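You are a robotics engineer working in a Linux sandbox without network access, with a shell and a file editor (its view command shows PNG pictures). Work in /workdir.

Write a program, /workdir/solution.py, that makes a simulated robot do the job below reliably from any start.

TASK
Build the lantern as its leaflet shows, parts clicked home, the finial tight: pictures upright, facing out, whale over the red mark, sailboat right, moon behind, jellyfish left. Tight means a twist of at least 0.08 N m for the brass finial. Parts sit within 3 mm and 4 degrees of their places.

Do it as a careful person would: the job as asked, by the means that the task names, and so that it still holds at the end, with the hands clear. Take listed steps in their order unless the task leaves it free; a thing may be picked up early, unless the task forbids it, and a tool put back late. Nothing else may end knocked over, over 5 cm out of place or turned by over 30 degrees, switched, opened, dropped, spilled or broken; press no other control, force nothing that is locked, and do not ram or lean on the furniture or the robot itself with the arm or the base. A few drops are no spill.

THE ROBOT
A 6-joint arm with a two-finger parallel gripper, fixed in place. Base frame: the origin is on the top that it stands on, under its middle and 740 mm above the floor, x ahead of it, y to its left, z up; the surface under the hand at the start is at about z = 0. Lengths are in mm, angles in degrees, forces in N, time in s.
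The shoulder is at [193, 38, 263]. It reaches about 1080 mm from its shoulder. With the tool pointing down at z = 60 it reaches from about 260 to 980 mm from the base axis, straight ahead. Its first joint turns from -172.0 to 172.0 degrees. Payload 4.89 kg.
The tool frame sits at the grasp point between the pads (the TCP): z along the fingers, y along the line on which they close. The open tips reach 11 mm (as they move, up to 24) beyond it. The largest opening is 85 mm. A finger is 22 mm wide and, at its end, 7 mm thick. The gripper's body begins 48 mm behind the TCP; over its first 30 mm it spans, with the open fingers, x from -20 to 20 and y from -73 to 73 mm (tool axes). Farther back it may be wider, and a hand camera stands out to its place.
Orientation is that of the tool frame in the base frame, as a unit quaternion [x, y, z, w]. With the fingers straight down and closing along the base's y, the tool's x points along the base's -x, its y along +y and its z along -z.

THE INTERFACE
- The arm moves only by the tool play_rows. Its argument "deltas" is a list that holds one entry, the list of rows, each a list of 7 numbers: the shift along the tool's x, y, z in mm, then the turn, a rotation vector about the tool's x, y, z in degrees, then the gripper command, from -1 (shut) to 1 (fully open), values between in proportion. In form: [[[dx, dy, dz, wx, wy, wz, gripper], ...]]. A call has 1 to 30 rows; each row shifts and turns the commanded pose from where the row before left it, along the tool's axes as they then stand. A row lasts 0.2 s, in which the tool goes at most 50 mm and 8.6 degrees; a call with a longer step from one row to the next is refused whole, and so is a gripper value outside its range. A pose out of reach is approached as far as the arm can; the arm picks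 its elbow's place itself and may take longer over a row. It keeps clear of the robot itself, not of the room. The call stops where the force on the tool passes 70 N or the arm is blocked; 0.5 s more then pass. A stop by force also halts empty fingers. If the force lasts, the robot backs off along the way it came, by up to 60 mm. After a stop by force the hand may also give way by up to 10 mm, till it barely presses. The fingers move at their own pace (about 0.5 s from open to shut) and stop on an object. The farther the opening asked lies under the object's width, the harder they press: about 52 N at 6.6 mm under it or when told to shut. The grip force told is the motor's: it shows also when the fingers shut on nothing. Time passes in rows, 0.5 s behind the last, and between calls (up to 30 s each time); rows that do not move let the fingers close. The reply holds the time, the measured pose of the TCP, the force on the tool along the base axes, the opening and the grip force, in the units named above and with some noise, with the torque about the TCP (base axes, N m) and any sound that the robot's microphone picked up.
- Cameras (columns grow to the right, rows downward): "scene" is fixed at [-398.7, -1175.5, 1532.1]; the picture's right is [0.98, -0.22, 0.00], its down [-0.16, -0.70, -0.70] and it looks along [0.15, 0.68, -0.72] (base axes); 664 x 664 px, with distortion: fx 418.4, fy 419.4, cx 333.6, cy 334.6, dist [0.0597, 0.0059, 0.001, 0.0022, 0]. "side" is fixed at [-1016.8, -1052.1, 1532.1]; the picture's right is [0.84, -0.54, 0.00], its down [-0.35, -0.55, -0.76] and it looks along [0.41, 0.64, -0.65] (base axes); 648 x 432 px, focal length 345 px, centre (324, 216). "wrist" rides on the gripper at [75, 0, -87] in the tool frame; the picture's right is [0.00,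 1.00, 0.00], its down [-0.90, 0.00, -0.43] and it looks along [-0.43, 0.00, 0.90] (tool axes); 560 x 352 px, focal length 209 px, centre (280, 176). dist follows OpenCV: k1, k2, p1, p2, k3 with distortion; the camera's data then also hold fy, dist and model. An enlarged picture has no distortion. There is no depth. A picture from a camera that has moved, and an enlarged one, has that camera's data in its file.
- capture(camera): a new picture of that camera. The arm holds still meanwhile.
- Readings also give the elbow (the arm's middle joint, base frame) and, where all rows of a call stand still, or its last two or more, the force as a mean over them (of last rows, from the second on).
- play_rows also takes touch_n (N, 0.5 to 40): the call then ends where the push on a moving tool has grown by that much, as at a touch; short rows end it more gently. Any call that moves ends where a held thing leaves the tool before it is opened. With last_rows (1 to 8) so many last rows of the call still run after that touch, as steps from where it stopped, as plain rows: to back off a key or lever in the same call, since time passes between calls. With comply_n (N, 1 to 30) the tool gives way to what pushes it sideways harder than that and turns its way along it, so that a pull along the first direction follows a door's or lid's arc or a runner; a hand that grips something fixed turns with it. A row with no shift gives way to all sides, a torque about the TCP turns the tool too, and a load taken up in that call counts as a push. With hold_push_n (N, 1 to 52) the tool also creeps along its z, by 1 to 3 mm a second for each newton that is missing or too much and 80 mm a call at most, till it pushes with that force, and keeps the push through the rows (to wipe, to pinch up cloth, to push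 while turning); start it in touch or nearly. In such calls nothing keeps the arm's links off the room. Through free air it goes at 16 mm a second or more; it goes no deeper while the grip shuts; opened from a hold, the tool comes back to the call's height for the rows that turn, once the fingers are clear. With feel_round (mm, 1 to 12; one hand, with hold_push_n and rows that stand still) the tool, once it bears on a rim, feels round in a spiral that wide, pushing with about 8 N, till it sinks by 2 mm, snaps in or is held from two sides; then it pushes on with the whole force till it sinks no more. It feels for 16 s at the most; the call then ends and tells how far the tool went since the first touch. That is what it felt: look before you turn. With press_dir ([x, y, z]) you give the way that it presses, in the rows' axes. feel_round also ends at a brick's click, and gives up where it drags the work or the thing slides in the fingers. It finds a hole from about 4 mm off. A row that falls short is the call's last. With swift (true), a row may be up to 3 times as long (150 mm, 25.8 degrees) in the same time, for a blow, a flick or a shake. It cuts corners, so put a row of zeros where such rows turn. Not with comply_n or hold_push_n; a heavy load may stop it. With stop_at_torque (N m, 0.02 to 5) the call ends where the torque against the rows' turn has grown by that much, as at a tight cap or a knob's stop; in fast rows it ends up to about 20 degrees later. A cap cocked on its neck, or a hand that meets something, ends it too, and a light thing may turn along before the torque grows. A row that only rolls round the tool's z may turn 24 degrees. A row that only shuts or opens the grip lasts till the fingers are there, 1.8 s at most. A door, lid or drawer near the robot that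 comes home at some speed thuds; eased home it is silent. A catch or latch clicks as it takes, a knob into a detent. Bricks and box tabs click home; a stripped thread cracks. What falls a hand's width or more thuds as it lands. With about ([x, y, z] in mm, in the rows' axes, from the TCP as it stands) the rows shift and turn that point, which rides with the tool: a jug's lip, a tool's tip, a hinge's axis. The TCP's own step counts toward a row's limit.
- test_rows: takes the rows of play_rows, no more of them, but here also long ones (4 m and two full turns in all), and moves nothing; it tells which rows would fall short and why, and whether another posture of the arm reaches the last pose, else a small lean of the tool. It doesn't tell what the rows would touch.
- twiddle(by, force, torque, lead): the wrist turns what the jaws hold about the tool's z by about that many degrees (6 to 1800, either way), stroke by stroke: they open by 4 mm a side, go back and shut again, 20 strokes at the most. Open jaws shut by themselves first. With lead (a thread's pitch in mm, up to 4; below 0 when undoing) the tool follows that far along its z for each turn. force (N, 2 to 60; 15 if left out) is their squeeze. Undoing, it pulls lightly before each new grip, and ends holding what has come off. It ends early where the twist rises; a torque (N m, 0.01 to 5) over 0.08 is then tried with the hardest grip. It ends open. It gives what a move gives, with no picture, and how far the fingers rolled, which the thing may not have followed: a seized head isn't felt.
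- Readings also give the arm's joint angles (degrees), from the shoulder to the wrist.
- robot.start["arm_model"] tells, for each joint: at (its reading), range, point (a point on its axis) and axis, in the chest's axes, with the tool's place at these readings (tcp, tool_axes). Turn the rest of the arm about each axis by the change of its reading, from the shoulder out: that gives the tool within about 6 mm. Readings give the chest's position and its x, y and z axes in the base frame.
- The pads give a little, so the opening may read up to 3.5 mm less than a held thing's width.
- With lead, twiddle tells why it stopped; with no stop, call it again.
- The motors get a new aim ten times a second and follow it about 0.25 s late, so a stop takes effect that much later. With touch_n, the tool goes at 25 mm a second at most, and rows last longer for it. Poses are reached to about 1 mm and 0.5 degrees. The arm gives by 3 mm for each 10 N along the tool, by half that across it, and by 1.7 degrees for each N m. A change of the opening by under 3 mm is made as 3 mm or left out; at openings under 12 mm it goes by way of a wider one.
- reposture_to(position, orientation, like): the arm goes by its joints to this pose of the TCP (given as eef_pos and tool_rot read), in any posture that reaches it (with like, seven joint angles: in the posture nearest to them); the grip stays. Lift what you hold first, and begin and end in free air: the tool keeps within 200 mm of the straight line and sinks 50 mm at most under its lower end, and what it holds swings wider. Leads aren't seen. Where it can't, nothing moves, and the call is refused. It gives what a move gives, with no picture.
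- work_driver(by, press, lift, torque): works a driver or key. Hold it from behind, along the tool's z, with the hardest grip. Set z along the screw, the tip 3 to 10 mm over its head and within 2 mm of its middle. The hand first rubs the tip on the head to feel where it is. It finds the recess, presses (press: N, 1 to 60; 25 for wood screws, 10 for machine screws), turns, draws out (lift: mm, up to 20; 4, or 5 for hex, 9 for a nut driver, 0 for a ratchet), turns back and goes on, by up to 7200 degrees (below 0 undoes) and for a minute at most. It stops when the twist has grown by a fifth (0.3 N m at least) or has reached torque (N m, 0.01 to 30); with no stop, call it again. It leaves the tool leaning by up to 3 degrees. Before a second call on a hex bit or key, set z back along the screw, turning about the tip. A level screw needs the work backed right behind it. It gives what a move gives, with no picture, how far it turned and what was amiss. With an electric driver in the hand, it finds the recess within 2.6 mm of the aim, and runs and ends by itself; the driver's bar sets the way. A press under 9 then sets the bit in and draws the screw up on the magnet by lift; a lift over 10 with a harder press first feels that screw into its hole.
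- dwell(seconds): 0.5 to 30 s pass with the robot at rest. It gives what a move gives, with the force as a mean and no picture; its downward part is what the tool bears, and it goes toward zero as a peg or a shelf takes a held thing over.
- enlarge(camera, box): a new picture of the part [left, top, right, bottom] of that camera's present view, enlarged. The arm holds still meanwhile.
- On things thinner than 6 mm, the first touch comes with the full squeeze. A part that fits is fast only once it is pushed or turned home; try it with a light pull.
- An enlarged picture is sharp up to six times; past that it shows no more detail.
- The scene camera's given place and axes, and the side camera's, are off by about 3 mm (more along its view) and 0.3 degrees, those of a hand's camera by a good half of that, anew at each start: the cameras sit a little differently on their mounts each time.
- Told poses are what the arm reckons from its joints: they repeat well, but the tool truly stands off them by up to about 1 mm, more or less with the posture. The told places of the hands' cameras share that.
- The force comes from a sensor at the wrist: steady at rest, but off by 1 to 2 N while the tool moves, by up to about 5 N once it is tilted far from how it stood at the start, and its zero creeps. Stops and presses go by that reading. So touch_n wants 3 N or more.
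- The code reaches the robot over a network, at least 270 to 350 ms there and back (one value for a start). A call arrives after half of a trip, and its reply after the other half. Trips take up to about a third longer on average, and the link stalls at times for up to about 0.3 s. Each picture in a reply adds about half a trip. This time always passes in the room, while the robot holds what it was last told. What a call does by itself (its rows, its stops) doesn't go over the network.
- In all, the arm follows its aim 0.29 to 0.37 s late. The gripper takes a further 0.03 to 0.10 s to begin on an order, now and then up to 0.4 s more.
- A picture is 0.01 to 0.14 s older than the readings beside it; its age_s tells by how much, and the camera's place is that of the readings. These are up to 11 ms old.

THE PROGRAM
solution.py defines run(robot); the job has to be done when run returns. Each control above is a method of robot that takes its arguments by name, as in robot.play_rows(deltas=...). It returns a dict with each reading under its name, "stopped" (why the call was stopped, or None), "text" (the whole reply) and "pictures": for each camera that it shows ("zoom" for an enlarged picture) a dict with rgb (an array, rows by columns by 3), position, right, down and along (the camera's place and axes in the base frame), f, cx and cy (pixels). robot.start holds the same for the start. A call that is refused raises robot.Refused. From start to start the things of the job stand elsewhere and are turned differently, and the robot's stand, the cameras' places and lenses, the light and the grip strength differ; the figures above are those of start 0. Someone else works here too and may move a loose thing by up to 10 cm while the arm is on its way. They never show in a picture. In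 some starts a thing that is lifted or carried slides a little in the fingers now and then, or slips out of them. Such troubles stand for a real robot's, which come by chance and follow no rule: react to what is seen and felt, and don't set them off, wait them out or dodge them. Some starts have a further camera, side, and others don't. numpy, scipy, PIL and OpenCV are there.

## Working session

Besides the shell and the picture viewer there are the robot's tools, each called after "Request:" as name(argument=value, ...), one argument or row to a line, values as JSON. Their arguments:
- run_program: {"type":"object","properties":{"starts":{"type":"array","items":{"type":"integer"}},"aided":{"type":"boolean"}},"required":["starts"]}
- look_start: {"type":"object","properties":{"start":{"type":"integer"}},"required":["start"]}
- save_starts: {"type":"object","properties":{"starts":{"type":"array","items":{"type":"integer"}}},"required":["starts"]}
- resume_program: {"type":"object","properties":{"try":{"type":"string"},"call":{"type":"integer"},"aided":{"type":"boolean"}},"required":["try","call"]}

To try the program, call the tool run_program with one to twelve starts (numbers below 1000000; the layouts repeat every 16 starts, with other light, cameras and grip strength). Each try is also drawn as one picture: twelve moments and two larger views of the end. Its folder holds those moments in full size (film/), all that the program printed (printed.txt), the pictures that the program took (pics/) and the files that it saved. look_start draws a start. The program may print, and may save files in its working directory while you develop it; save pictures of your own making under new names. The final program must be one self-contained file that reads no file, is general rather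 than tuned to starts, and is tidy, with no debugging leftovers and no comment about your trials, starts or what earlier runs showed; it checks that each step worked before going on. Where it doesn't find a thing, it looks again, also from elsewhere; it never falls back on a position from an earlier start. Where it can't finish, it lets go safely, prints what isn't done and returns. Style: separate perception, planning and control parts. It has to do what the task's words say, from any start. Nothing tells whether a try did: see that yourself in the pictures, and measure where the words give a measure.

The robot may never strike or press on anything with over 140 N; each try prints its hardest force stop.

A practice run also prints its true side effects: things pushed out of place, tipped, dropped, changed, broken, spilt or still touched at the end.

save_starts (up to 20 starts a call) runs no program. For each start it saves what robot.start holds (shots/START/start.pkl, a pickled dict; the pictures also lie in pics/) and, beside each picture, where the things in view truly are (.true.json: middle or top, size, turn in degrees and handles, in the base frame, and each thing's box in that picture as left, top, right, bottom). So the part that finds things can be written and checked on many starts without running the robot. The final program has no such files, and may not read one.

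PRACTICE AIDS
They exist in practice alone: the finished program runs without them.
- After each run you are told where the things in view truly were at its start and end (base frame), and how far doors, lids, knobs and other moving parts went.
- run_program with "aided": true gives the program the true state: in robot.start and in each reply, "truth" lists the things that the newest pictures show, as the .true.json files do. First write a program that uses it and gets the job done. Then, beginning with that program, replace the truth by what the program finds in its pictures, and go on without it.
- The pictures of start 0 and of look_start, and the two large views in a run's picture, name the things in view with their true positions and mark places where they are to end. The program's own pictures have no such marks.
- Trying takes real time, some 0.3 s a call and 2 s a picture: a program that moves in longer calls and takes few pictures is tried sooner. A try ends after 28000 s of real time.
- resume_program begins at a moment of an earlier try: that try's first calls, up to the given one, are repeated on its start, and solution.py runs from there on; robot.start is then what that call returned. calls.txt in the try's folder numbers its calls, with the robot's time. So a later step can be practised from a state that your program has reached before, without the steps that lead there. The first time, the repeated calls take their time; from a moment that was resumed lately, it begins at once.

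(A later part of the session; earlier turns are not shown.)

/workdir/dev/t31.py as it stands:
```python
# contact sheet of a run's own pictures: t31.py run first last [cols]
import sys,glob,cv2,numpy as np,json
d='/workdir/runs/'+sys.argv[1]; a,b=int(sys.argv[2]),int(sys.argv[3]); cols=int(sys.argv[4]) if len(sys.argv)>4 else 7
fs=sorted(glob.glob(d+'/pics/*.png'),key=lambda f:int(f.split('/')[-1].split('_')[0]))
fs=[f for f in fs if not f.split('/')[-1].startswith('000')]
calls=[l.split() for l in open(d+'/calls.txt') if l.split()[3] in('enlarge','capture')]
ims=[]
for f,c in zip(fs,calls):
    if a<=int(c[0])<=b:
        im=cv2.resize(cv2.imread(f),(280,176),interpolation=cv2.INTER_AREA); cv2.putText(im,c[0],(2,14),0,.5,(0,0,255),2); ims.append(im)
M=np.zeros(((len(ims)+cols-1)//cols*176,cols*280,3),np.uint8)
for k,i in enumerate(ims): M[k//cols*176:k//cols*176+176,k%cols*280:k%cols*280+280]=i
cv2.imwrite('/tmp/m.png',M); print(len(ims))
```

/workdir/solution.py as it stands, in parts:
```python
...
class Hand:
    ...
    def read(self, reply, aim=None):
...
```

View /workdir/runs/038_start216/film.png

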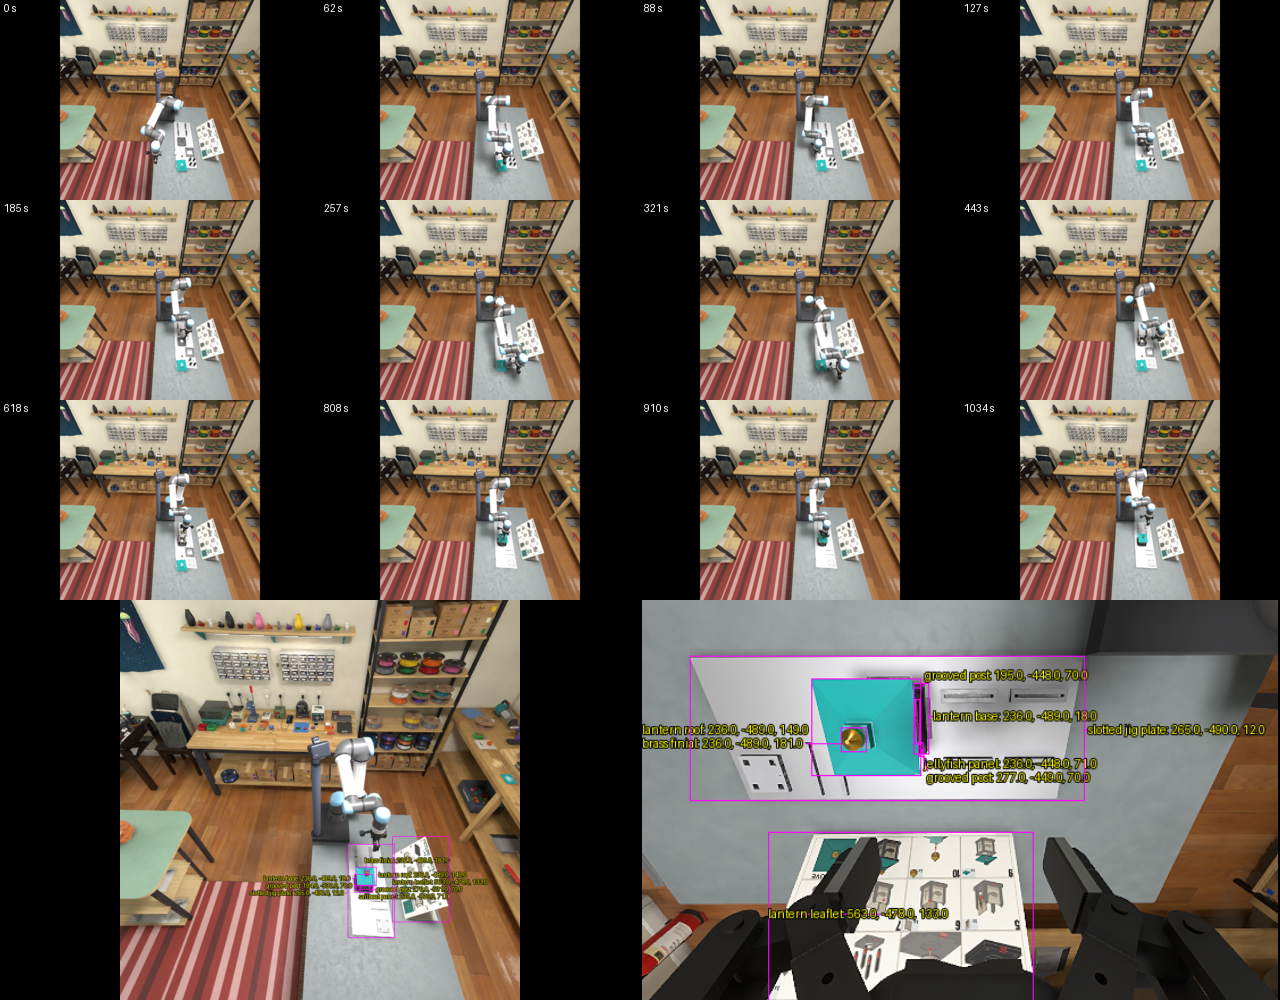

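View /workdir/runs/038_start219/film.png

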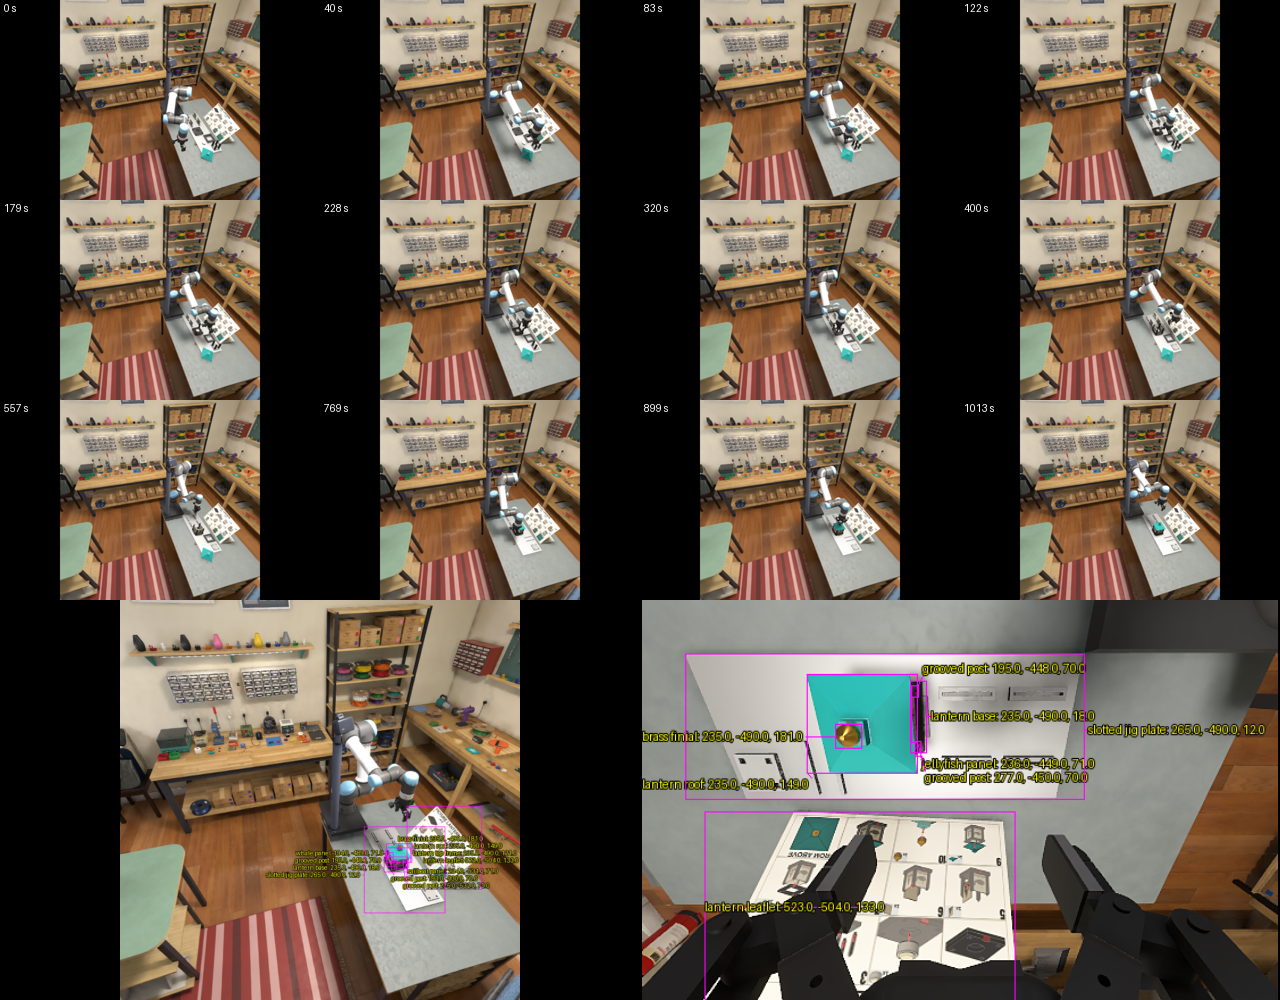

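```bash
cd /workdir/dev; python3 t31.py 038_start216 300 385 5; cp /tmp/m.png /tmp/m216.png; python3 t31.py 038_start219 295 385 5; cp /tmp/m.png /tmp/m219.png
```

```text
21
20
```

View /tmp/m216.png

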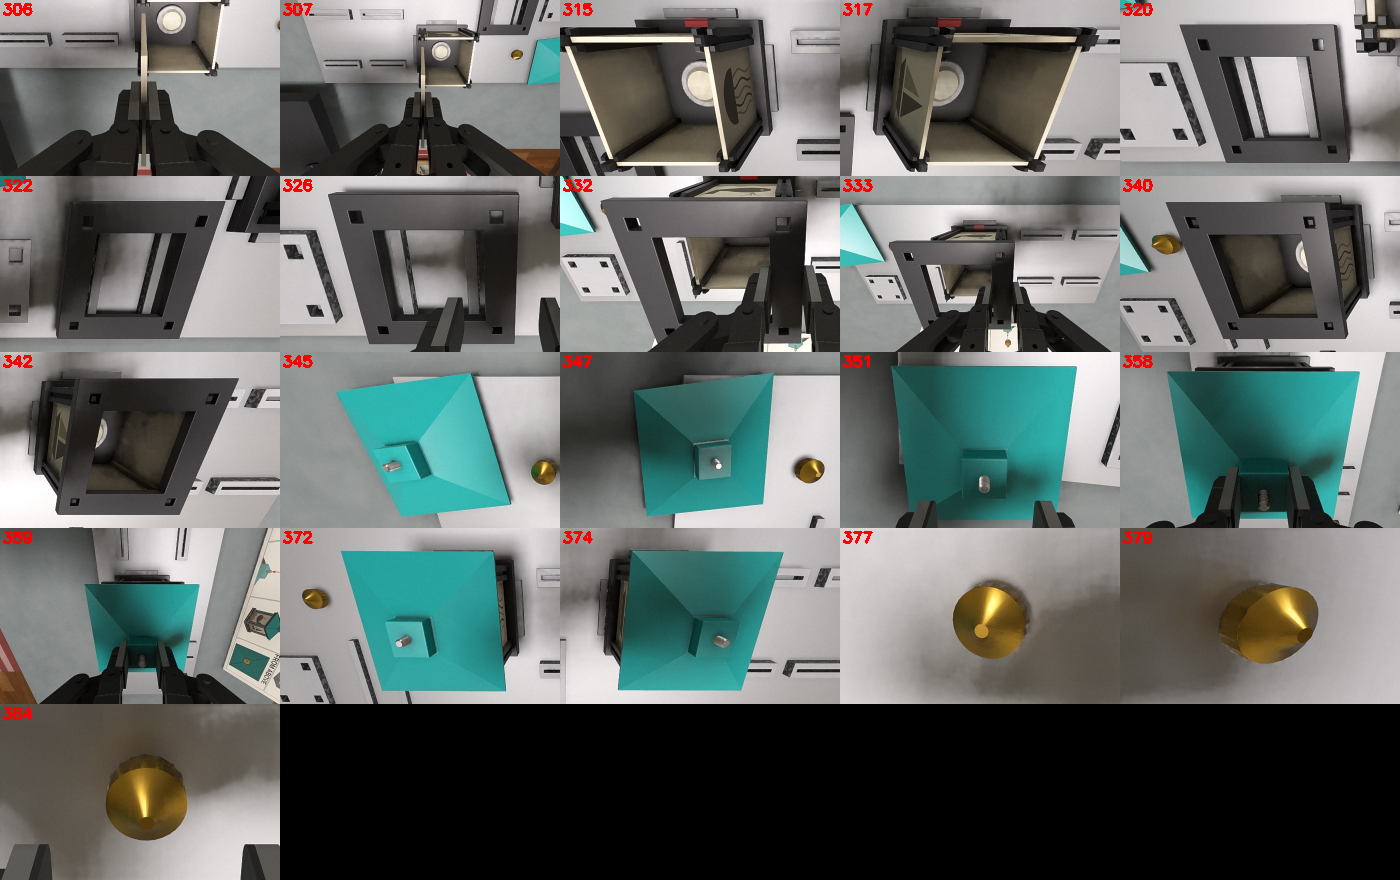

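View /tmp/m219.png

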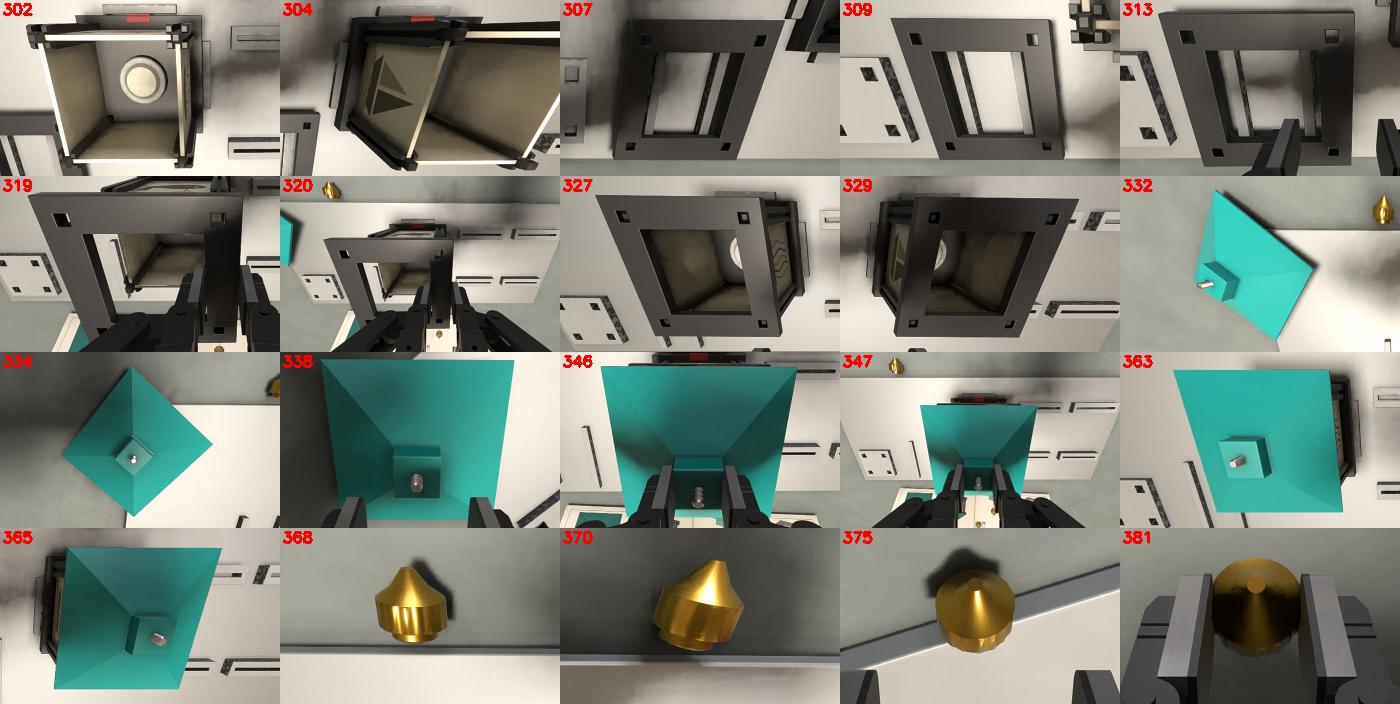

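```bash
cd /workdir; python3 -c "import ast;ast.parse(open('solution.py').read());print('parses')"; for s in 210 211 212 213 214 215 216 217 218 219; do cmp -s solution.py runs/038_start$s/solution.py && echo -n "$s same: "; tr '\n' '|' < runs/038_start$s/printed.txt; echo; done; grep -n -E "^import|^from" solution.py; grep -n -E "open\(|truth|imread|imwrite|pickle" solution.py | head
```

```text
parses
210 same: The lantern is built.|
211 same: The lantern is built.|
212 same: The sailboat panel left the fingers; looking for it.|The roof left the fingers; looking for it.|The lantern is built.|
213 same: The lantern is built.|
214 same: The lantern is built.|
215 same: The post 2 left the fingers; looking for it.|The finial left the fingers; looking for it.|The finial left the fingers; looking for it.|The lantern is built.|
216 same: The lantern is built.|
217 same: The lantern is built.|
218 same: The post 2 left the fingers; looking for it.|The lantern is built.|
219 same: The lantern is built.|
7:import functools
8:import itertools
9:import re
11:import cv2
12:import numpy as np
13:from scipy.spatial import ConvexHull
14:from scipy.spatial.transform import Rotation
```

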